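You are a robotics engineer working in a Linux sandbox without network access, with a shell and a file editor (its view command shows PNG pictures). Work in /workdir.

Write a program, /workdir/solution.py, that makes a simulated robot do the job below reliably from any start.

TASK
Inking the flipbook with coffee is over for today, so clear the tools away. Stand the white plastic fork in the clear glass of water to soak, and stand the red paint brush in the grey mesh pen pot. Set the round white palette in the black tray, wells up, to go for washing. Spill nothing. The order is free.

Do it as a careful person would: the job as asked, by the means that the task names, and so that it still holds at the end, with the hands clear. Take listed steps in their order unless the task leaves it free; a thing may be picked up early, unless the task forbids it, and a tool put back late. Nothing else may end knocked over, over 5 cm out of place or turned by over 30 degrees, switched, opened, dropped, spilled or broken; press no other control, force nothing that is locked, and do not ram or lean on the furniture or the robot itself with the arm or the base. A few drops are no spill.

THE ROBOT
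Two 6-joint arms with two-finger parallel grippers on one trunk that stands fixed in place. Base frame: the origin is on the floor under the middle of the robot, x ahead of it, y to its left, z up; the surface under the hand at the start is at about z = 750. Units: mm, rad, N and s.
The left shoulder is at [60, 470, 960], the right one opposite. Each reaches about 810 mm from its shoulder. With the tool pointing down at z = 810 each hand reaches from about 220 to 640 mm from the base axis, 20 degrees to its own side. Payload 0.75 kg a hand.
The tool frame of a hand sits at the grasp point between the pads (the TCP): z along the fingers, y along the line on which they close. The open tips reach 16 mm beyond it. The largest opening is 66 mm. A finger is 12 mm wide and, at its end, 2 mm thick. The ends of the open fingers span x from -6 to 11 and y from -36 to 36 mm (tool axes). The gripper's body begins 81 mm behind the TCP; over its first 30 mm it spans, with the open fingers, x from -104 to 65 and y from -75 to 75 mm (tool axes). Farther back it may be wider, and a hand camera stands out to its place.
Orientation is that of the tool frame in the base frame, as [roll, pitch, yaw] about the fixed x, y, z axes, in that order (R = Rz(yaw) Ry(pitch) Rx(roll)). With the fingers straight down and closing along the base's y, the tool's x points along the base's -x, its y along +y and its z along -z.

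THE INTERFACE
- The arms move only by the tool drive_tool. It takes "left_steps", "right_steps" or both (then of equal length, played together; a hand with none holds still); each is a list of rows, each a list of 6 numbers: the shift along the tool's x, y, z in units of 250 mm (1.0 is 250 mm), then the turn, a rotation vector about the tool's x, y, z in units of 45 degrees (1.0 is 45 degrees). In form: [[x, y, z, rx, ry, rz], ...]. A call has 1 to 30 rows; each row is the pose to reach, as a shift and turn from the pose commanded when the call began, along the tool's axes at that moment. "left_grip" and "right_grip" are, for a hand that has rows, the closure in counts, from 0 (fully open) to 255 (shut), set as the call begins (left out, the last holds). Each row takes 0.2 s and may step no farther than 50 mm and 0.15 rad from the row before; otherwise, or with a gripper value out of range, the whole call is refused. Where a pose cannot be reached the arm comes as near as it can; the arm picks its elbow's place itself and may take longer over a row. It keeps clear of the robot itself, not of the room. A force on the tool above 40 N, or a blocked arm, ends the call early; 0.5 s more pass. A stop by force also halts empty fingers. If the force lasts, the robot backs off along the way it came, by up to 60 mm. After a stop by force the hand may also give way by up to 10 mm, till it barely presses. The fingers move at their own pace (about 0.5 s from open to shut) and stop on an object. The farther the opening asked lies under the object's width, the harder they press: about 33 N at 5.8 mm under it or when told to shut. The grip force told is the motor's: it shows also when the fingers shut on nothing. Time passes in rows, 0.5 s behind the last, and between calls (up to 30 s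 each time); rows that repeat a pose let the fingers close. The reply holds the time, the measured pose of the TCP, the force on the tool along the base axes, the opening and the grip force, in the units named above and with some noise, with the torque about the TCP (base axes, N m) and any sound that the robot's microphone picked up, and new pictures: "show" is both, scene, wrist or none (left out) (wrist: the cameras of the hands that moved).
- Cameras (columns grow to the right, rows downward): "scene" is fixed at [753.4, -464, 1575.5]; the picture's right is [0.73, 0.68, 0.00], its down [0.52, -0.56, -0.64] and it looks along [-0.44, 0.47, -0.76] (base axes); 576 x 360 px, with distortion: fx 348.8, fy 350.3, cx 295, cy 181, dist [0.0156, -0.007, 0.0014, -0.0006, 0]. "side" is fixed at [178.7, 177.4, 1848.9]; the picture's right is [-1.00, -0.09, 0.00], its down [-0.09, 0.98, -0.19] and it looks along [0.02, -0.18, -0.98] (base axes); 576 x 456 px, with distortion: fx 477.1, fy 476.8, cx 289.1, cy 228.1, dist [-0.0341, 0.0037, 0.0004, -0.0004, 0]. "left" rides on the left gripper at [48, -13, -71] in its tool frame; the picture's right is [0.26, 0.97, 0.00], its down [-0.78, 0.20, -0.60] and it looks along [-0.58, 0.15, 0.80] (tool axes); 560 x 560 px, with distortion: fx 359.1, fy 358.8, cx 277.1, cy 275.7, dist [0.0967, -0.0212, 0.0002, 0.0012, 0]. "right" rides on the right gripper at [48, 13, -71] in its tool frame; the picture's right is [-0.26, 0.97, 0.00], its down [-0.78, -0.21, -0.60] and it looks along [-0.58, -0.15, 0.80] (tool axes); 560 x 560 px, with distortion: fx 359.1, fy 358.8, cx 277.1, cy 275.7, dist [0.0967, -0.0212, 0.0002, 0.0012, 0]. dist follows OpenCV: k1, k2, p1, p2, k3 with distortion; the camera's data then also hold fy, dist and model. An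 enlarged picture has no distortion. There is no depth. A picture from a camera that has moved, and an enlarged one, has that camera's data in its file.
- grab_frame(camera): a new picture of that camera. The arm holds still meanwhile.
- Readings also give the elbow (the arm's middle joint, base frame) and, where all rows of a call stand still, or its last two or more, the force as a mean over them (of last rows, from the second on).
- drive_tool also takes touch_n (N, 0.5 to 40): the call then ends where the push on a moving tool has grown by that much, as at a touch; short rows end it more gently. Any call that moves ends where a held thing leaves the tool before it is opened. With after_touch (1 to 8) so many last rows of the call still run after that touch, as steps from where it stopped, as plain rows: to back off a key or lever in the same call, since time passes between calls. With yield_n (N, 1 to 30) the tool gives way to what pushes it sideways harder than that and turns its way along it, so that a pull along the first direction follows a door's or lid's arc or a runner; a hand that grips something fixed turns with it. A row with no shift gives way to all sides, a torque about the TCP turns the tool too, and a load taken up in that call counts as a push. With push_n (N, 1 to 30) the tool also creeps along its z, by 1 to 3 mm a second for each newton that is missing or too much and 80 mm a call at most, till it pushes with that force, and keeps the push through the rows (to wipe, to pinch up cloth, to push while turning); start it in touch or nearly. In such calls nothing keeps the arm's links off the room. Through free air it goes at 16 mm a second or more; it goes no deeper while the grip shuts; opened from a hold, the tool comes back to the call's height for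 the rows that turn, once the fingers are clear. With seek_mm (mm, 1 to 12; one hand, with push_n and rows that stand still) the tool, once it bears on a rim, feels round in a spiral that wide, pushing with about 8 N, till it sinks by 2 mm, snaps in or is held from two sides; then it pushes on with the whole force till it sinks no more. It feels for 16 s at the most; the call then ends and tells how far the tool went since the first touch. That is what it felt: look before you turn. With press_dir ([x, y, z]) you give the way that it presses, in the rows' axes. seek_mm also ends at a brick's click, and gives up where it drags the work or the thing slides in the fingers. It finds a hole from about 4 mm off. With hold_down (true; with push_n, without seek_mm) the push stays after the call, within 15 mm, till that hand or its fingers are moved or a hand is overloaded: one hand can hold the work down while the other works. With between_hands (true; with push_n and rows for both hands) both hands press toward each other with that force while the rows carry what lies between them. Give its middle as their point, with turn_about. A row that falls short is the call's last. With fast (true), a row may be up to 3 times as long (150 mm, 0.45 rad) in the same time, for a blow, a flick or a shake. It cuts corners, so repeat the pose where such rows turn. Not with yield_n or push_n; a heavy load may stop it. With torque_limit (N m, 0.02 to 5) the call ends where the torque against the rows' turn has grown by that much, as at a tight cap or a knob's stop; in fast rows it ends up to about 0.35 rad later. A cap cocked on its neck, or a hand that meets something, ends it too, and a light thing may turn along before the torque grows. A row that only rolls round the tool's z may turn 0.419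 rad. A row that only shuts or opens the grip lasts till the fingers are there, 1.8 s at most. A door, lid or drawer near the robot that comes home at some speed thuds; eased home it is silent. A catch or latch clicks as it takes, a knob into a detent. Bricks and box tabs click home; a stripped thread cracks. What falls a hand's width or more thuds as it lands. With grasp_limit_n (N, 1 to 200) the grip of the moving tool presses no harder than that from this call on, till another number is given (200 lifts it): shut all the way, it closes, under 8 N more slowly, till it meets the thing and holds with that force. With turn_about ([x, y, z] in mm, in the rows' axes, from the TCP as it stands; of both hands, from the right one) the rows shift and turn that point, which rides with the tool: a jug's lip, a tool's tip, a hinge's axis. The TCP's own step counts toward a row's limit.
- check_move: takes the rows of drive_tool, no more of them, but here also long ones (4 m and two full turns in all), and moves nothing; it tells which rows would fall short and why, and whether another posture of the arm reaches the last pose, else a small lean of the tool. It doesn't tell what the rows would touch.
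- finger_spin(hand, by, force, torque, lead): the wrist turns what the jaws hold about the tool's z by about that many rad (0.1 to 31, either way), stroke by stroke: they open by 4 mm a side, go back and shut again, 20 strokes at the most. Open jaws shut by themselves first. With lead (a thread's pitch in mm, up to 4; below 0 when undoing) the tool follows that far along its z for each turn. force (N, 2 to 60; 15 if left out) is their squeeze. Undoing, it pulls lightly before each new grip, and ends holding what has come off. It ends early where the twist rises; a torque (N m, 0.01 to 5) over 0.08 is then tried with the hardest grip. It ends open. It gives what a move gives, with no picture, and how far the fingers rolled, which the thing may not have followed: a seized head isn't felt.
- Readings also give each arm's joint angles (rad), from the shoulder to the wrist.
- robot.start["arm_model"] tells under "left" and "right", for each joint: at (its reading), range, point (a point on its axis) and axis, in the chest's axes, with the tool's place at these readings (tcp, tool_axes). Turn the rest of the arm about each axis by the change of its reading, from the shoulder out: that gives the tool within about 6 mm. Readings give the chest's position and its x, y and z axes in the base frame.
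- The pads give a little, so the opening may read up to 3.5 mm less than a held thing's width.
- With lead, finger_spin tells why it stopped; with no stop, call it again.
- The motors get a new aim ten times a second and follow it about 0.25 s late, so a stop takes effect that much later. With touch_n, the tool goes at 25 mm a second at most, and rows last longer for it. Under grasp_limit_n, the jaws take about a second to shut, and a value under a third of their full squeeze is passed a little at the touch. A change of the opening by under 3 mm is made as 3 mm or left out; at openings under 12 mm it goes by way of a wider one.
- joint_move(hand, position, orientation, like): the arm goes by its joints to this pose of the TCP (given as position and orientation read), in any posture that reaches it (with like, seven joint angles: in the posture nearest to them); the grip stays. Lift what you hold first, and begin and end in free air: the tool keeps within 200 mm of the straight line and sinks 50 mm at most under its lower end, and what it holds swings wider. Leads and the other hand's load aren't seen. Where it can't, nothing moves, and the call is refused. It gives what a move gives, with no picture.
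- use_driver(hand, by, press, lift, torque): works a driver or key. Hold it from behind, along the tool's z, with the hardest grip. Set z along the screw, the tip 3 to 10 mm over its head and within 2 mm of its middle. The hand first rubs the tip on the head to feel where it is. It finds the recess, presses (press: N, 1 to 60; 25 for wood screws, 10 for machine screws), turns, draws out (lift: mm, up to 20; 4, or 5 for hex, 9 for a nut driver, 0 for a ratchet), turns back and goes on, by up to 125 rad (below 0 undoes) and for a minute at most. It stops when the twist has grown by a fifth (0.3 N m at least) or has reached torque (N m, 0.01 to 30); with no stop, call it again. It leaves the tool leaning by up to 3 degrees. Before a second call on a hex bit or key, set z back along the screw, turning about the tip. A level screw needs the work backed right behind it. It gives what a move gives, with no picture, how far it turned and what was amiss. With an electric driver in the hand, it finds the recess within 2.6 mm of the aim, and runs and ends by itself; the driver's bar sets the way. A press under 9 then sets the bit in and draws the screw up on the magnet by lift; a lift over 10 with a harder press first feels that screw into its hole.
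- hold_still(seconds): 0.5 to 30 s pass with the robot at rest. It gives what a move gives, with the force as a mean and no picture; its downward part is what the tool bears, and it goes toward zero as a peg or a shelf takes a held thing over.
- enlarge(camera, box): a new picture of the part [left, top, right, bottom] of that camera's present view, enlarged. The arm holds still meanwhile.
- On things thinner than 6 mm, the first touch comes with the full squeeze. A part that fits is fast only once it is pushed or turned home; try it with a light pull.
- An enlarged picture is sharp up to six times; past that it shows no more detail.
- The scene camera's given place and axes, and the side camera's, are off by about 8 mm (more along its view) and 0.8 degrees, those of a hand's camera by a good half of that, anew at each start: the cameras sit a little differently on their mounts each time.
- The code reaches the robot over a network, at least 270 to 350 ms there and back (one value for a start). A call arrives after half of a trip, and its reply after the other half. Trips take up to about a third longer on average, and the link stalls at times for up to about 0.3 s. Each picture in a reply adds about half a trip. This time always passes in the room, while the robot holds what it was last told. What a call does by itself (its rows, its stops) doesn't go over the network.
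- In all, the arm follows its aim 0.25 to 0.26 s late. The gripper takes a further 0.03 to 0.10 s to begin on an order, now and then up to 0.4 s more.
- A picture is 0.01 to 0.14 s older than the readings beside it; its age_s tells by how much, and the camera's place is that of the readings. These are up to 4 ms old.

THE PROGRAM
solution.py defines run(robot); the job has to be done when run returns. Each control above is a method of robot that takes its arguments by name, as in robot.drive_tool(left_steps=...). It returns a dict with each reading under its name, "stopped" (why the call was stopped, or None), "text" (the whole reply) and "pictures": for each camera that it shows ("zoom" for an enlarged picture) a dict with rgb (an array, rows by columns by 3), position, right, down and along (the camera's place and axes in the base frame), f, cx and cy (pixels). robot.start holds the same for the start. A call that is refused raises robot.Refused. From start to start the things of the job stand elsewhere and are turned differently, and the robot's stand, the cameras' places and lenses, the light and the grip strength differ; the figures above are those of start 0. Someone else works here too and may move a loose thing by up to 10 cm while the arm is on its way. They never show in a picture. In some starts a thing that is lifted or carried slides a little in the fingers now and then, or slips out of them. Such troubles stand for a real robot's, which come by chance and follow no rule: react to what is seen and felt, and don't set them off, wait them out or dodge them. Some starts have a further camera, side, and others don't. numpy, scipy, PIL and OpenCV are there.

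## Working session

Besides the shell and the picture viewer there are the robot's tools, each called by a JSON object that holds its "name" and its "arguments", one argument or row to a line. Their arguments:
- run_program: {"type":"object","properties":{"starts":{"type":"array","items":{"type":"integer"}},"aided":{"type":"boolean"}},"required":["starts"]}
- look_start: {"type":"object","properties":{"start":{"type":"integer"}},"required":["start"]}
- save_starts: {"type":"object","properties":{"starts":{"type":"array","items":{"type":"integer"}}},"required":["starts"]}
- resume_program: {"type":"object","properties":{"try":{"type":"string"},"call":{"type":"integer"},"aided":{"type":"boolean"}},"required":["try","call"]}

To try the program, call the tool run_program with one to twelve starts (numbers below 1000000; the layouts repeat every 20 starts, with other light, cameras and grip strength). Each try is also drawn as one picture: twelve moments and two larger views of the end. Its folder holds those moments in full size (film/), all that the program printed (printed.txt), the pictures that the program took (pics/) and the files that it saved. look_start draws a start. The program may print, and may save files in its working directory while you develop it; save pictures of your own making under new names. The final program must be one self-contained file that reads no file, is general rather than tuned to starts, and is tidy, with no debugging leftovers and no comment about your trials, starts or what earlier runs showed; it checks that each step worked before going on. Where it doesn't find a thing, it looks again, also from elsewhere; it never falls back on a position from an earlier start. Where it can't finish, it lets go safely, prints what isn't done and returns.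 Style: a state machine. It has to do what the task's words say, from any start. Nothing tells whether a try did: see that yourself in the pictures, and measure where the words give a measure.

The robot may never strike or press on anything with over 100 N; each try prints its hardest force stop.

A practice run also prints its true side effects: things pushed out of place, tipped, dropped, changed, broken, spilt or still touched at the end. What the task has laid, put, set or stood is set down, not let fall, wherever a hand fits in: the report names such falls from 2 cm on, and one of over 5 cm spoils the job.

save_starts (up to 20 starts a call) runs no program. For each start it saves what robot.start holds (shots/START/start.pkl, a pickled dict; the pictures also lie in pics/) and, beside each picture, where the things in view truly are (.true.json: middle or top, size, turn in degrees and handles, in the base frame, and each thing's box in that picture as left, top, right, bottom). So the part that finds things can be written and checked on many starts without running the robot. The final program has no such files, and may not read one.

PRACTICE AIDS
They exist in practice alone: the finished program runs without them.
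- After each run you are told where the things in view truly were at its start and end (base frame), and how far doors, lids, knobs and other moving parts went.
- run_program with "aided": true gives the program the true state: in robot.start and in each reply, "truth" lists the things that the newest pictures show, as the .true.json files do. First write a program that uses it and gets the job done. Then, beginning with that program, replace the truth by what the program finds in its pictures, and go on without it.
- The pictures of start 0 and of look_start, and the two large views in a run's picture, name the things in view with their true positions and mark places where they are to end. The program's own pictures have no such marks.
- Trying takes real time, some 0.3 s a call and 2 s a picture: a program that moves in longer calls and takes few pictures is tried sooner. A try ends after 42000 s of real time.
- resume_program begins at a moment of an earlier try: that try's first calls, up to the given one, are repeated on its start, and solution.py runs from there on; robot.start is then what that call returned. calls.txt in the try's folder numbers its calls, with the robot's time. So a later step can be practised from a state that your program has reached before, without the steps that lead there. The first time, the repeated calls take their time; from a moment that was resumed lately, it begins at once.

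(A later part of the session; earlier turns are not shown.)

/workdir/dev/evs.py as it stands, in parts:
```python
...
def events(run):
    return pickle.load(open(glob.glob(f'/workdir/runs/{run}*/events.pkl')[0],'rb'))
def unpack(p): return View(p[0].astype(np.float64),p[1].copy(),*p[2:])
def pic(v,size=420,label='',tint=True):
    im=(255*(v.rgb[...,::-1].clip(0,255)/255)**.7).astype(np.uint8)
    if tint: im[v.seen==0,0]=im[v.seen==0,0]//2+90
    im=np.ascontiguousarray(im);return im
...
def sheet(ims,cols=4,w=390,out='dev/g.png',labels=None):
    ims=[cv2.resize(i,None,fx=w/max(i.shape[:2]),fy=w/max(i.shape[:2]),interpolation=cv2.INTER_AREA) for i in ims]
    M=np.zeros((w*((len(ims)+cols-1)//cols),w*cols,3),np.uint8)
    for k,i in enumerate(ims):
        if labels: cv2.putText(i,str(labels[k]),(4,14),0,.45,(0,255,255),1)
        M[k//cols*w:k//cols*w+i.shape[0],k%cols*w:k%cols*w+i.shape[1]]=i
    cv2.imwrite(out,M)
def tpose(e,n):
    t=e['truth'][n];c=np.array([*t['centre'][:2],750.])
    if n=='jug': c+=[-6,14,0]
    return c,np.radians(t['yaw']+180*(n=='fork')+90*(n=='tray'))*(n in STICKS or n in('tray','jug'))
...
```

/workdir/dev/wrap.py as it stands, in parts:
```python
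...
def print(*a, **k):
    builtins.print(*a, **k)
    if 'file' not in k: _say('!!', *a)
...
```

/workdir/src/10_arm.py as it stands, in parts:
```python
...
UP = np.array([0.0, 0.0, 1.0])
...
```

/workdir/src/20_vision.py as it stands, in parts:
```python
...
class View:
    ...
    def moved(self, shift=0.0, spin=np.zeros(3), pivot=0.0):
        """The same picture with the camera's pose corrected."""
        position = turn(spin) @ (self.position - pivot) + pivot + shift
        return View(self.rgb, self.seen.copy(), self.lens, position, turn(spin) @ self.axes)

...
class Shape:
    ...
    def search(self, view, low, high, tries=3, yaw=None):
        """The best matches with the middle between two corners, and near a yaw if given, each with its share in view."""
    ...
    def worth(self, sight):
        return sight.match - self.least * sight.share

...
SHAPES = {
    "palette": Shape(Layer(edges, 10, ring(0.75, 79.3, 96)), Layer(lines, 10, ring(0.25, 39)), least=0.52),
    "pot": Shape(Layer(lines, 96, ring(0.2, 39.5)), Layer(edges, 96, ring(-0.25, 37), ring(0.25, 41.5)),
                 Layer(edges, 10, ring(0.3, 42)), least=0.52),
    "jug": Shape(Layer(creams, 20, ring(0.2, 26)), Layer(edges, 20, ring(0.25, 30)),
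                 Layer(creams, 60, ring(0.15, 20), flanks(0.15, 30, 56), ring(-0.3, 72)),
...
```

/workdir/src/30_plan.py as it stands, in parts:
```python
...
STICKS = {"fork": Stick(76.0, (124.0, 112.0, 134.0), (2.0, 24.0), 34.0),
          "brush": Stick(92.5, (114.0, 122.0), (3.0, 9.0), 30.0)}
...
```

```bash
cd /workdir && cat dev/wrap.py dev/evs.py dev/lib.py dev/build.sh; cat runs/012_start2/log.txt | head -150
```

```text
# ================================================================ DEV WRAPPER
import pickle, time, traceback, functools, sys, builtins
np.set_printoptions(precision=1, suppress=True, linewidth=200)
_NAMES = {'stained plastic fork': 'fork', 'rinsing glass': 'glass', 'paint palette': 'palette', 'card tray': 'tray', 'paint brush': 'brush', 'pen pot': 'pot', 'small coffee jug': 'jug'}
_D = dict(truth={}, t=0.0, n=0, events=[], last=None, job=None)
_LOG = open('log.txt', 'w')
def _say(*a):
    print('%6.1f #%d' % (_D['t'], _D['n']), *a, file=_LOG, flush=True)
def print(*a, **k):
    builtins.print(*a, **k)
    if 'file' not in k: _say('!!', *a)
def _truth(reply):
    for t in reply.get('truth') or []:
        n = _NAMES.get(t['name'])
        if n and 'centre' in t:
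            o = _D['truth'].get(n); j = _D['job']
            held = j and j.plan and j.plan.arm and j.plan.arm.load and j.plan.hold.name == n
            if o and not held and np.linalg.norm(np.subtract(o['centre'], t['centre'])) > 6:
                _say('   TRUTH', n, o['centre'], '@%.0f' % o['t'], '->', t['centre'], 'yaw', t['yaw'], 'tilt', t['tilt'])
            _D['truth'][n] = dict(t, t=_D['t'])
class _Robot:
    def __init__(s, robot): s._r = robot; s.start = robot.start; s.Refused = robot.Refused; _truth(robot.start)
    def __getattr__(s, k):
        def call(**kw):
            r = getattr(s._r, k)(**kw); _D['n'] += 1; _D['t'] = r.get('time', _D['t']); _D['last'] = r; _truth(r)
            if k == 'drive_tool':
                side = 'left' if 'left_steps' in kw else 'right'; _D['F'] = np.array(r[side + '_ft_force'])
                if r['stopped'] or r.get('sound'): _say('   STOP', r['stopped'], r.get('sound'), r[side + '_position'], _D['F'], 'w', r[side + '_width'])
            return r
        return call
def _err(name, desk):
    t = _D['truth'].get(name)
    if not t or name not in desk.places: return name + '?'
    e = desk.places[name][:2] - t['centre'][:2]
    y = '/%.0f' % ((np.degrees(desk.yaws[name]) - t['yaw'] - 180 * (name == 'fork') + 180) % 360 - 180) if name in STICKS else ''
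    return '%s(%.0f,%.0f%s)' % (name[:3], e[0], e[1], y)
def _pack(v):
    return (np.clip(v.rgb, 0, 255).astype(np.uint8), v.seen.copy(), v.lens, v.position, v.axes)
def _event(kind, **k):
    j = _D['job']
    _D['events'].append(dict(kind=kind, t=_D['t'], n=_D['n'], truth=dict(_D['truth']), places=dict(j.desk.places), yaws=dict(j.desk.yaws), **k))
def _wrap(cls, name):
    def deco(f):
        old = getattr(cls, name)
        setattr(cls, name, functools.wraps(old)(lambda *a, **k: f(old, *a, **k)))
    return deco
for _n in [n for n in vars(Job) if n in 'survey calibrate choose search approach grasp carry_stick stand carry_palette lay_aside set_down check review recover finish'.split()]:
    @_wrap(Job, _n)
    def _(old, j):
        n = old.__name__; p = j.plan; x = ''
        if n == 'search': x = j.unsure()
        if n in ('approach', 'grasp'): x = '%s %s cost %.1f pitch %.0f twist %.0f relay %s L%s' % (p.hold.name, p.arm.side, p.cost, np.degrees(p.hold.pitch), np.degrees(p.twist), p.relay, getattr(p.hold, 'length', ''))
        if n in ('stand', 'set_down', 'carry_stick', 'carry_palette', 'lay_aside'): x = 'w %.1f' % p.arm.width; _inhand(j, n)
        if n != 'choose': _say(n.upper(), x)
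        return old(j)
def _inhand(j, tag):
    a, h = j.plan.arm, j.plan.hold
    if not _D['aided']: return
    v = j.eyes.grab(a); t = _D['truth'].get(h.name)
    _event('inhand', tag=tag, name=h.name, side=a.side, view=_pack(v), mount=_pack(j.eyes.mounts[a])[2:], place=a.place, axes=a.axes, pitch=h.pitch, length=getattr(h, 'length', 0), width=a.width)
    P = carried(h.points, a.place, a.axes); d = unit(P[0] - P[-1])
    _say('   inhand', tag, h.name, 'true-model', (t['centre'] - P.mean(0)), 'tilt', t['tilt'], 'model %.0f' % np.degrees(np.arcsin(abs(d[2]))) if h.name in STICKS else '', 'yaw', t['yaw'], 'age %.0f' % (_D['t'] - t['t']))
@_wrap(Eyes, 'update')
def _(old, e, views, skip=()):
    _event('update', views={c: _pack(v) for c, v in views.items()}, skip=list(skip), sure=set(e.sure), errors={c: dict(v) for c, v in e.errors.items()}, standing=dict(e.desk.standing))
    before = dict(e.desk.places); t = time.process_time(); r = old(e, views, skip)
    _say('   see', '+'.join(c[:2] for c in views), ' '.join(_err(n, e.desk) + '*' * (n in r) for n in e.desk.places if before.get(n) is not e.desk.places[n]), 'unsure', [n for n in SHAPES if n not in e.sure], 'cpu %.1f' % (time.process_time() - t))
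    return r
@_wrap(Eyes, 'wrist')
def _(old, e, arm):
    _D['view'] = old(e, arm); return _D['view']
@_wrap(Eyes, 'pinpoint')
def _(old, e, name, arm):
    b = e.desk.places[name]; y = e.desk.yaws[name]; r = old(e, name, arm)
    _event('pinpoint', name=name, view=_pack(_D['view']), before=b, ok=r)
    _say('   pin', r, (e.desk.places[name] - b)[:2], _err(name, e.desk)); return r
@_wrap(Eyes, 'standing')
def _(old, e, name, view):
    r = old(e, name, view); _event('standing', name=name, view=_pack(view), ok=r)
    t = _D['truth'].get(name); _say('   standing', name, None if r is None else (e.desk.places[HOMES[name]] + (r[0] + r[1]) / 2), t and (t['centre'], t['tilt'])); return r
@_wrap(Arm, 'touch_down')
def _(old, a, place, axes, *k):
    r = old(a, place, axes, *k); _say('   touch dz %.1f' % (r[2] - place[2]), 'xy', (a.place - place)[:2], 'F', _D['F']); return r
@_wrap(Arm, 'grip')
def _(old, a, opening):
    z = a.place; old(a, opening)
    if opening == 0: _say('   shut w', a.width, 'moved', a.place - z)
_fit = fit_skews
def fit_skews(sights, middle):
    r = _fit(sights, middle); _say('   skews', {k: np.degrees(v) for k, v in r[0].items()}, 'misfit %.1f' % r[2], [len(s[3]) for s in sights], r[1] - _D['truth']['palette']['centre'][:2] if 'palette' in _D['truth'] else r[1]); return r
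def run(robot):
    _D['aided'] = 'truth' in robot.start
    r = _Robot(robot); _D['job'] = j = Job(r)
    try: j.run()
    except Exception: print(traceback.format_exc()[-900:])
    _say('END')
    pickle.dump(_D['events'], open('events.pkl', 'wb'))
from lib import *
g=load(); globals().update(g)
np.set_printoptions(precision=2,suppress=True,linewidth=200)
def events(run):
    return pickle.load(open(glob.glob(f'/workdir/runs/{run}*/events.pkl')[0],'rb'))
def unpack(p): return View(p[0].astype(np.float64),p[1].copy(),*p[2:])
def pic(v,size=420,label='',tint=True):
    im=(255*(v.rgb[...,::-1].clip(0,255)/255)**.7).astype(np.uint8)
    if tint: im[v.seen==0,0]=im[v.seen==0,0]//2+90
    im=np.ascontiguousarray(im);return im
def mark(im,v,P,col=(0,255,0),r=1):
    for u in v.pixels(np.asarray(P,float)).reshape(-1,2):
        if np.abs(u).max()<5000: cv2.circle(im,(int(round(u[0])),int(round(u[1]))),r,col,-1)
def sheet(ims,cols=4,w=390,out='dev/g.png',labels=None):
    ims=[cv2.resize(i,None,fx=w/max(i.shape[:2]),fy=w/max(i.shape[:2]),interpolation=cv2.INTER_AREA) for i in ims]
    M=np.zeros((w*((len(ims)+cols-1)//cols),w*cols,3),np.uint8)
    for k,i in enumerate(ims):
        if labels: cv2.putText(i,str(labels[k]),(4,14),0,.45,(0,255,255),1)
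        M[k//cols*w:k//cols*w+i.shape[0],k%cols*w:k%cols*w+i.shape[1]]=i
    cv2.imwrite(out,M)
def tpose(e,n):
    t=e['truth'][n];c=np.array([*t['centre'][:2],750.])
    if n=='jug': c+=[-6,14,0]
    return c,np.radians(t['yaw']+180*(n=='fork')+90*(n=='tray'))*(n in STICKS or n in('tray','jug'))
def eyes_of(e):
    y=Eyes.__new__(Eyes);y.desk=Desk();y.desk.places=dict(e['places']);y.desk.yaws=dict(e['yaws']);y.desk.standing=dict(e.get('standing',{}))
    y.sure=set(e.get('sure',()));y.errors={c:dict(v) for c,v in e.get('errors',{}).items()};return y
import sys,pickle,glob,json,time
import numpy as np
G={}
def load(*names):
    src=''.join(open(f).read() for f in sorted(glob.glob('/workdir/src/*.py')) if not names or any(n in f for n in names))
    exec(compile(src,'solution','exec'),G); return G
NAMES={'fork':'stained plastic fork','glass':'rinsing glass','palette':'paint palette','tray':'card tray','brush':'paint brush','pot':'pen pot','jug':'small coffee jug'}
def truth(s):
    th={}
    for k in (s%20,s%20+20):
        for f in glob.glob(f'/workdir/shots/{k}/pics/*.true.json'):
            for t in json.load(open(f))['things']:
                if 'centre' in t: th[t['name']]=t
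    return {k:th.get(n) for k,n in NAMES.items()}
#!/bin/bash
cd /workdir
cat src/*.py > solution.py
if [ "$1" = dev ]; then cat dev/wrap.py >> solution.py; fi
python -m py_compile solution.py && rm -rf __pycache__ && wc -l solution.py
   0.0 #0 SURVEY 
  18.2 #12    see sc+si pal(-3,-16) pot(1,-17) jug(-10,-1) gla(-3,-15) tra(-2,-18) for(-3,-16/0) bru(3,-24/-1) unsure ['palette', 'pot', 'jug', 'glass', 'tray', 'fork', 'brush'] cpu 17.6
  18.2 #12 CALIBRATE 
 103.0 #30    skews {'left': array([-1. , -1.9,  0.4]), 'right': array([ 1.2,  2.6, -3.3])} misfit 2.4 [116, 115, 90, 99] [-0.1  1.2]
 103.0 #30 SEARCH ['palette', 'pot', 'jug', 'glass', 'tray', 'fork', 'brush']
 105.8 #36    see sc+si+le pal(-1,2)* jug(-8,17) gla(-1,3) for(-1,2/0) bru(3,10/-1) unsure ['pot', 'jug', 'glass', 'tray', 'fork', 'brush'] cpu 7.0
 105.8 #36 SEARCH ['pot', 'jug', 'glass', 'tray', 'fork', 'brush']
 131.8 #43    see sc+si+ri pot(-2,12)* jug(-14,21)* unsure ['glass', 'tray', 'fork', 'brush'] cpu 6.7
 131.8 #43 SEARCH ['glass', 'tray', 'fork', 'brush']
 155.5 #51    see sc+si+le gla(6,5)* for(5,6/1)* bru(7,35/2)* unsure ['tray'] cpu 6.6
 155.5 #51 SEARCH ['tray']
 170.0 #56    see sc+si+le tra(2,-2)* bru(0,15/1) unsure ['brush'] cpu 6.4
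 170.0 #56 SEARCH ['brush']
 185.0 #61    see sc+si+le pal(1,6)* for(4,5/1)* bru(5,1/-0)* unsure [] cpu 3.1
 185.0 #61 APPROACH brush right cost 0.4 pitch 20 twist 0 relay False L114.0
 211.6 #69    see sc+si+ri for(-12,1/1)* bru(-12,3/1)* unsure [] cpu 2.9
 227.0 #74    pin True [ 9. 25.] bru(-3,28/-179)
 244.3 #79    pin False [0. 0.] bru(-3,28/-179)
 244.3 #79 !! In 'approach': the brush is not under the hand.
 244.3 #79 RECOVER 
 251.1 #81 SEARCH ['brush']
 257.0 #87    see sc+si+ri jug(-15,25)* bru(-4,1/0)* unsure [] cpu 3.0
 257.0 #87 APPROACH brush right cost 0.5 pitch 20 twist 0 relay False L114.0
 275.9 #93    see sc+si+ri for(-11,2/1)* bru(-12,3/1)* unsure [] cpu 3.5
 293.3 #99    pin True [ 9. 26.] bru(-3,29/-179)
 301.7 #101    STOP stopped in row 3 (right hand): the force on the tool passed its limit at 40 N (the readings are from after the stop); the commanded pose is now the measured one None [442.5, -23.6, 824.0] [4.3 4.3 2.6] w 29.9
 301.7 #101 !! In 'approach': the right arm stopped: stopped in row 3 (right hand): the force on the tool passed its limit at 40 N (the readings are from after the stop); the commanded pose is now the measured one.
 301.7 #101 RECOVER 
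 303.4 #102 SEARCH ['brush']
 313.0 #109    see sc+si+ri pot(-9,7)* bru(-13,2/1)* unsure [] cpu 3.0
 313.0 #109 APPROACH brush right cost 0.4 pitch 20 twist 0 relay False L114.0
 320.9 #114    see sc+si+ri for(-9,2/0)* bru(-10,3/1)* unsure [] cpu 3.0
 335.8 #119    pin True [ 7. 25.] bru(-3,28/-179)
 352.2 #124    pin False [0. 0.] bru(-3,28/-179)
 352.2 #124 !! In 'approach': the brush is not under the hand.
 352.2 #124 RECOVER 
 359.1 #126 SEARCH ['brush']
 365.1 #132    see sc+si+ri jug(-16,25)* bru(-4,-4/1)* unsure [] cpu 3.0
 365.1 #132 APPROACH brush right cost 0.5 pitch 12 twist 0 relay False L114.0
 383.3 #138    see sc+si+ri gla(15,-291) for(-14,2/1)* bru(-13,-2/1)* unsure ['glass'] cpu 3.4
 383.3 #138 SEARCH ['glass']
 393.1 #143    see sc+si+ri pot(-11,9)* gla(6,5) unsure ['glass'] cpu 7.1
 393.1 #143 SEARCH ['glass']
 393.1 #143 SURVEY 
 411.8 #153    see sc+si  unsure ['glass'] cpu 1.9
 427.0 #160    see sc+si+le gla(6,4)* for(5,5/1)* unsure [] cpu 6.4
 427.0 #160 APPROACH brush right cost 0.4 pitch 12 twist 0 relay False L114.0
 457.1 #168    see sc+si+ri gla(-11,7)* for(-15,4/0)* bru(-14,4/2)* unsure [] cpu 2.9
 471.5 #173    pin True [11. 23.] bru(-3,27/-179)
 491.0 #178    pin False [0. 0.] bru(-3,27/-179)
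 491.0 #178 !! In 'approach': the brush is not under the hand.
 491.0 #178 RECOVER 
 499.3 #180 SEARCH ['brush']
 506.3 #186    see sc+si+ri gla(16,-291) bru(-19,1/0)* unsure ['glass'] cpu 3.4
 506.3 #186 SEARCH ['glass']
 518.4 #191    see sc+si+ri  unsure ['glass'] cpu 3.1
 518.4 #191 SEARCH ['glass']
 518.4 #191 SURVEY 
 534.8 #201    see sc+si  unsure ['glass'] cpu 2.0
 547.4 #207    see sc+si+ri  unsure ['glass'] cpu 2.4
 547.4 #207 SEARCH ['glass']
 555.0 #213    see sc+si+ri  unsure ['glass'] cpu 6.0
 555.0 #213 SEARCH ['glass']
 567.8 #219    see sc+si+ri pot(-16,18)* unsure ['glass'] cpu 5.6
 567.8 #219 SEARCH ['glass']
 579.3 #225    see sc+si+ri pot(-20,15)* unsure ['glass'] cpu 2.3
 579.3 #225 SEARCH ['glass']
 579.3 #225 SURVEY 
 589.1 #235    see sc+si  unsure ['glass'] cpu 1.9
 606.6 #242    see sc+si+ri pot(1,9)* gla(7,5) bru(2,1/1)* unsure ['glass'] cpu 6.7
 606.6 #242 SEARCH ['glass']
 634.0 #250    see sc+si+le for(4,5/1)* bru(5,3/0)* unsure ['glass'] cpu 2.7
 634.0 #250 SEARCH ['glass']
 645.8 #256    see sc+si+le for(1,4/0)* bru(2,0/-1)* unsure ['glass'] cpu 2.7
 645.8 #256 SEARCH ['glass']
 665.3 #263    see sc+si+le  unsure ['glass'] cpu 4.9
 665.3 #263 SEARCH ['glass']
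 665.3 #263 SURVEY 
 681.2 #273    see sc+si  unsure ['glass'] cpu 1.8
 699.2 #281    see sc+si+le gla(7,3)* for(5,5/1)* bru(4,15/2)* unsure [] cpu 2.6
 699.2 #281 APPROACH brush right cost 0.7 pitch 20 twist 0 relay False L114.0
 724.6 #289    see sc+si+ri gla(-11,7)* for(-14,5/0)* bru(-14,3/2)* unsure [] cpu 2.7
 749.6 #296    pin False [0. 0.] bru(-14,3/2)
 749.6 #296 !! In 'approach': the brush is not under the hand.
 749.6 #296 RECOVER 
 754.3 #297 SEARCH ['brush']
 762.1 #303    see sc+si+ri pot(-9,7)* gla(-10,7)* for(-12,6/0)* bru(-13,4/1)* unsure [] cpu 3.1
 762.1 #303 APPROACH brush right cost 0.4 pitch 20 twist 0 relay False L114.0
 771.1 #308    see sc+si+ri gla(-11,7)* for(-13,5/0)* bru(-14,3/1)* unsure [] cpu 3.2
 796.5 #315    pin False [0. 0.] bru(-14,3/1)
 796.5 #315 !! In 'approach': the brush is not under the hand.
 796.5 #315 RECOVER 
 801.1 #316 SEARCH ['brush']
 808.9 #322    see sc+si+ri pot(-9,7)* gla(-10,7)* for(-12,5/0)* bru(-13,4/1)* unsure [] cpu 3.0
 808.9 #322 APPROACH brush right cost 0.4 pitch 20 twist 0 relay False L114.0
 818.0 #327    see sc+si+ri gla(-11,7)* for(-13,5/0)* bru(-16,4/-0)* unsure [] cpu 3.1
 843.3 #334    pin False [0. 0.] bru(-16,4/-0)
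 843.3 #334 !! In 'approach': the brush is not under the hand.
 843.3 #334 RECOVER 
 847.7 #335 SEARCH ['brush']
 855.6 #341    see sc+si+ri pot(-9,7)* gla(-10,7)* for(-12,6/0)* bru(-13,3/1)* unsure [] cpu 3.2
 855.6 #341 APPROACH palette left cost 2.4 pitch 37 twist 310 relay False L
 883.5 #350    see sc+si+le pal(1,11)* for(7,8/2)* bru(13,37/2)* unsure [] cpu 3.5
 903.1 #356    pin False [0. 0.] pal(1,11)
 903.1 #356 !! In 'approach': the palette is not under the hand.
 903.1 #356 RECOVER 
 907.6 #358 SEARCH ['palette']
 919.3 #366    see sc+si+le pal(2,11)* for(7,8/2)* bru(12,33/2)* unsure [] cpu 3.7
 919.3 #366 APPROACH palette left cost 2.5 pitch 37 twist 310 relay False L
 943.3 #374    see sc+si+le pal(1,6)* bru(-13,2/-0) unsure ['brush'] cpu 7.3
 943.3 #374 SEARCH ['brush']
 961.0 #380    see sc+si+le for(3,7/1)* bru(5,5/0)* unsure [] cpu 3.0
 961.0 #380 APPROACH palette left cost 2.4 pitch 37 twist 310 relay False L
 983.4 #388    see sc+si+le pal(1,11)* for(7,8/2)* bru(13,31/2)* unsure [] cpu 3.5
1002.6 #394    pin False [0. 0.] pal(1,11)
1002.6 #394 !! In 'approach': the palette is not under the hand.
1002.6 #394 RECOVER 
1007.0 #396 SEARCH ['palette']
1018.5 #404    see sc+si+le pal(2,12)* for(7,8/2)* bru(13,30/2)* unsure [] cpu 3.5
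1018.5 #404 APPROACH palette left cost 2.5 pitch 37 twist 310 relay False L
1042.1 #412    see sc+si+le pal(1,6)* unsure [] cpu 7.2
1065.7 #418    pin False [0. 0.] pal(1,6)
1065.7 #418 !! In 'approach': the palette is not under the hand.
1065.7 #418 RECOVER 
1070.2 #420 SEARCH ['palette']
1081.3 #428    see sc+si+le pal(2,11)* for(7,7/2)* bru(12,32/2)* unsure [] cpu 3.5
1081.3 #428 APPROACH palette left cost 2.5 pitch 37 twist 310 relay False L
1104.9 #436    see sc+si+le pal(1,6)* unsure [] cpu 7.7
1129.3 #442    pin False [0. 0.] pal(1,6)
1129.3 #442 !! In 'approach': the palette is not under the hand.
1129.3 #442 RECOVER 
1133.8 #444 SEARCH ['palette']
1145.1 #452    see sc+si+le pal(2,11)* for(7,7/2)* bru(12,29/2)* unsure [] cpu 3.9
1145.1 #452 APPROACH palette left cost 2.5 pitch 37 twist 310 relay False L
1169.2 #460    see sc+si+le pal(1,6)* unsure [] cpu 7.9
1193.9 #466    pin False [0. 0.] pal(1,6)
1193.9 #466 !! In 'approach': the palette is not under the hand.
1193.9 #466 RECOVER 
1198.3 #468 SEARCH ['palette']
1209.4 #476    see sc+si+le pal(2,11)* for(6,7/2)* bru(12,28/2)* unsure [] cpu 3.8
1209.4 #476 APPROACH palette left cost 2.5 pitch 37 twist 310 relay False L
1233.4 #484    see sc+si+le pal(1,6)* unsure [] cpu 7.7
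1257.8 #490    pin False [0. 0.] pal(1,6)
1257.8 #490 !! In 'approach': the palette is not under the hand.
1257.8 #490 RECOVER 
1262.3 #492 SEARCH ['palette']
1273.4 #500    see sc+si+le pal(2,11)* for(7,8/2)* bru(12,45/2)* unsure [] cpu 3.7
1273.4 #500 APPROACH palette left cost 2.5 pitch 37 twist 310 relay False L
1297.3 #508    see sc+si+le pal(1,6)* unsure [] cpu 7.8
1321.7 #514    pin False [0. 0.] pal(1,6)
```

```bash
cd /workdir && sed -n 150,260p runs/012_start2/log.txt | cut -c1-200; cat > dev/v1.py <<'E'
from evs import *
E=events(sys.argv[1])
ims=[];L=[]
for e in E:
    if e['kind']=='inhand':
        ims.append(pic(unpack(e['view']),tint=False));L.append('%s %s %.0f'%(e['tag'],e['name'],e['t']))
sheet(ims,cols=min(4,len(ims)),w=390,labels=L)
E
python dev/v1.py 012
```

```text
1321.7 #514    pin False [0. 0.] pal(1,6)
1321.7 #514 !! In 'approach': the palette is not under the hand.
1321.7 #514 RECOVER 
1326.2 #516 SEARCH ['palette']
1337.6 #524    see sc+si+le pal(2,12)* for(7,8/2)* bru(11,80/-178)* unsure [] cpu 3.9
1337.6 #524 APPROACH fork left cost 2.7 pitch 12 twist 0 relay False L124.0
1350.1 #531    see sc+si+le for(2,10/2)* bru(5,86/-177)* unsure ['glass'] cpu 3.9
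1350.1 #531 SEARCH ['glass']
1364.0 #538    see sc+si+le gla(1,11)* bru(12,48/-0) unsure ['brush'] cpu 3.3
1364.0 #538 SEARCH ['brush']
1377.1 #544    see sc+si+le gla(4,6)* for(2,12/2)* bru(5,9/1)* unsure [] cpu 3.5
1377.1 #544 APPROACH fork left cost 1.5 pitch 12 twist 0 relay False L124.0
1389.8 #551    see sc+si+le gla(5,6)* for(2,9/2)* bru(6,24/2)* unsure [] cpu 3.4
1406.5 #557    pin True [ 1. -9.] for(3,0/1)
1409.9 #559    pin True [0. 0.] for(3,0/1)
1409.9 #559 GRASP fork left cost 1.5 pitch 4 twist 0 relay False L124.0
1421.6 #566    touch dz -0.1 xy [1.  0.1] F [ 0.7 -0.1 13.2]
1424.9 #568    shut w 11.2 moved [-0.4  0.3  0.4]
1427.4 #570    inhand carry_stick fork true-model [-2.6 -0.9  2.4] tilt 1 model 1 yaw 92.0 age 0
1427.4 #570 CARRY_STICK w 11.2
1441.9 #579    see sc+si+le gla(6,15)* unsure ['fork'] cpu 2.6
1454.2 #582    inhand stand fork true-model [-5.5 -6.2  3.2] tilt 64 model 65 yaw 36.0 age 0
1454.2 #582 STAND w 11.2
1465.2 #586 CHECK 
1476.1 #594    see sc+si+le gla(5,14)* unsure ['fork'] cpu 2.7
1476.1 #594    standing fork [340.5 120.6 823.6] ([338.0, 106.0, 821.0], 52)
1476.1 #594 FINISH 
1495.5 #597 !! The fork is in the glass.
1495.5 #597 !! Not done: the brush is not in the pot.
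1495.5 #597 !! Not done: the palette is not in the tray.
1495.5 #597 END
```

View /workdir/dev/g.png

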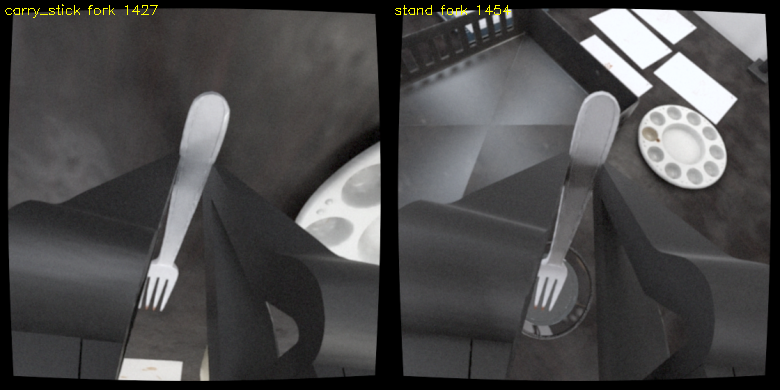

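```bash
cd /workdir && cat > dev/v2.py <<'E'
from evs import *
E=events(sys.argv[1])
ims=[];L=[]
for e in E:
    if e['kind']=='pinpoint':
        n=e['name'];sh=SHAPES[n];v=unpack(e['view']);c,y=tpose(e,n);spot=e['before'][:2]
        out=[]
        for rise in np.arange(-12.,13,3):
            for s in sh.search(v.moved(rise*UP),spot-22,spot+22,1,y if n in STICKS else None): out.append((sh.worth(s),rise,s))
        out.sort(key=lambda o:-o[0])
        print(n,'%.0f'%e['t'],' | '.join('r%+.0f w%.2f m%.2f s%.2f (%.0f,%.0f)'%(r,w,s.match,s.share,s.x-c[0],s.y-c[1]) for w,r,s in out[:3]))
        if len(ims)<4 and (not L or L[-1][:3]!=n[:3] or n=='palette' and len(L)<3):
            ims.append(pic(v));L.append(n+' %.0f'%e['t'])
sheet(ims,cols=len(ims),w=390,labels=L)
E
python dev/v2.py 012
```

```text
brush 227 r+12 w0.25 m0.76 s0.93 (-3,7) | r+9 w0.25 m0.76 s0.93 (-4,5) | r-3 w0.24 m0.75 s0.93 (-2,1)
brush 244 r+6 w0.20 m0.34 s0.26 (-1,14) | r+9 w0.20 m0.34 s0.26 (0,11) | r+12 w0.19 m0.34 s0.28 (-4,9)
brush 293 r+9 w0.24 m0.75 s0.93 (-4,5) | r+12 w0.24 m0.76 s0.94 (-3,9) | r-3 w0.23 m0.75 s0.93 (-2,0)
brush 336 r-3 w0.25 m0.76 s0.93 (-2,0) | r+6 w0.24 m0.75 s0.93 (0,5) | r+9 w0.24 m0.75 s0.93 (-4,6)
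brush 352 r+9 w0.21 m0.36 s0.28 (0,7) | r+6 w0.21 m0.36 s0.28 (-6,11) | r+12 w0.20 m0.36 s0.29 (1,4)
brush 472 r+12 w0.25 m0.77 s0.94 (-3,8) | r-3 w0.25 m0.76 s0.93 (-2,0) | r+0 w0.24 m0.75 s0.93 (-1,2)
brush 491 r-3 w0.01 m0.04 s0.06 (-7,5) | r+3 w0.01 m0.05 s0.07 (-9,2) | r+0 w0.00 m0.05 s0.08 (-14,5)
brush 750 r+12 w0.08 m0.22 s0.26 (-3,29) | r+9 w0.07 m0.21 s0.27 (-4,28) | r+6 w0.07 m0.21 s0.27 (-8,27)
brush 796 r+12 w0.08 m0.21 s0.25 (-4,27) | r+9 w0.07 m0.22 s0.27 (-7,29) | r+6 w0.07 m0.21 s0.27 (-4,27)
brush 843 r+12 w0.07 m0.20 s0.23 (-4,26) | r+9 w0.06 m0.20 s0.25 (-7,28) | r-9 w0.06 m0.18 s0.22 (-14,14)
palette 903 r+0 w0.09 m0.25 s0.33 (6,-2) | r-3 w0.07 m0.22 s0.30 (2,2) | r+3 w0.06 m0.24 s0.34 (9,-6)
palette 1003 r+0 w0.08 m0.24 s0.31 (6,-2) | r-3 w0.06 m0.22 s0.30 (4,0) | r+3 w0.06 m0.24 s0.34 (9,-6)
palette 1066 r+0 w0.09 m0.25 s0.31 (6,-2) | r+3 w0.08 m0.25 s0.34 (10,-6) | r-3 w0.07 m0.22 s0.29 (2,1)
palette 1129 r+0 w0.08 m0.23 s0.29 (5,-2) | r+3 w0.07 m0.24 s0.32 (9,-5) | r-3 w0.07 m0.21 s0.28 (2,2)
palette 1194 r+0 w0.08 m0.24 s0.31 (5,-1) | r+3 w0.07 m0.24 s0.33 (10,-6) | r-3 w0.07 m0.22 s0.28 (2,1)
palette 1258 r+0 w0.08 m0.25 s0.32 (5,-1) | r+3 w0.08 m0.25 s0.34 (9,-5) | r-3 w0.07 m0.22 s0.29 (2,2)
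palette 1322 r+0 w0.08 m0.24 s0.30 (6,-2) | r+3 w0.08 m0.24 s0.32 (9,-5) | r-3 w0.07 m0.22 s0.28 (2,2)
fork 1406 r+0 w0.21 m0.93 s1.00 (3,0) | r-3 w0.21 m0.93 s1.00 (2,2) | r+3 w0.21 m0.93 s1.00 (3,-1)
fork 1410 r+0 w0.22 m0.94 s1.00 (3,0) | r-3 w0.21 m0.93 s1.00 (2,2) | r+3 w0.21 m0.93 s1.00 (3,-1)
```

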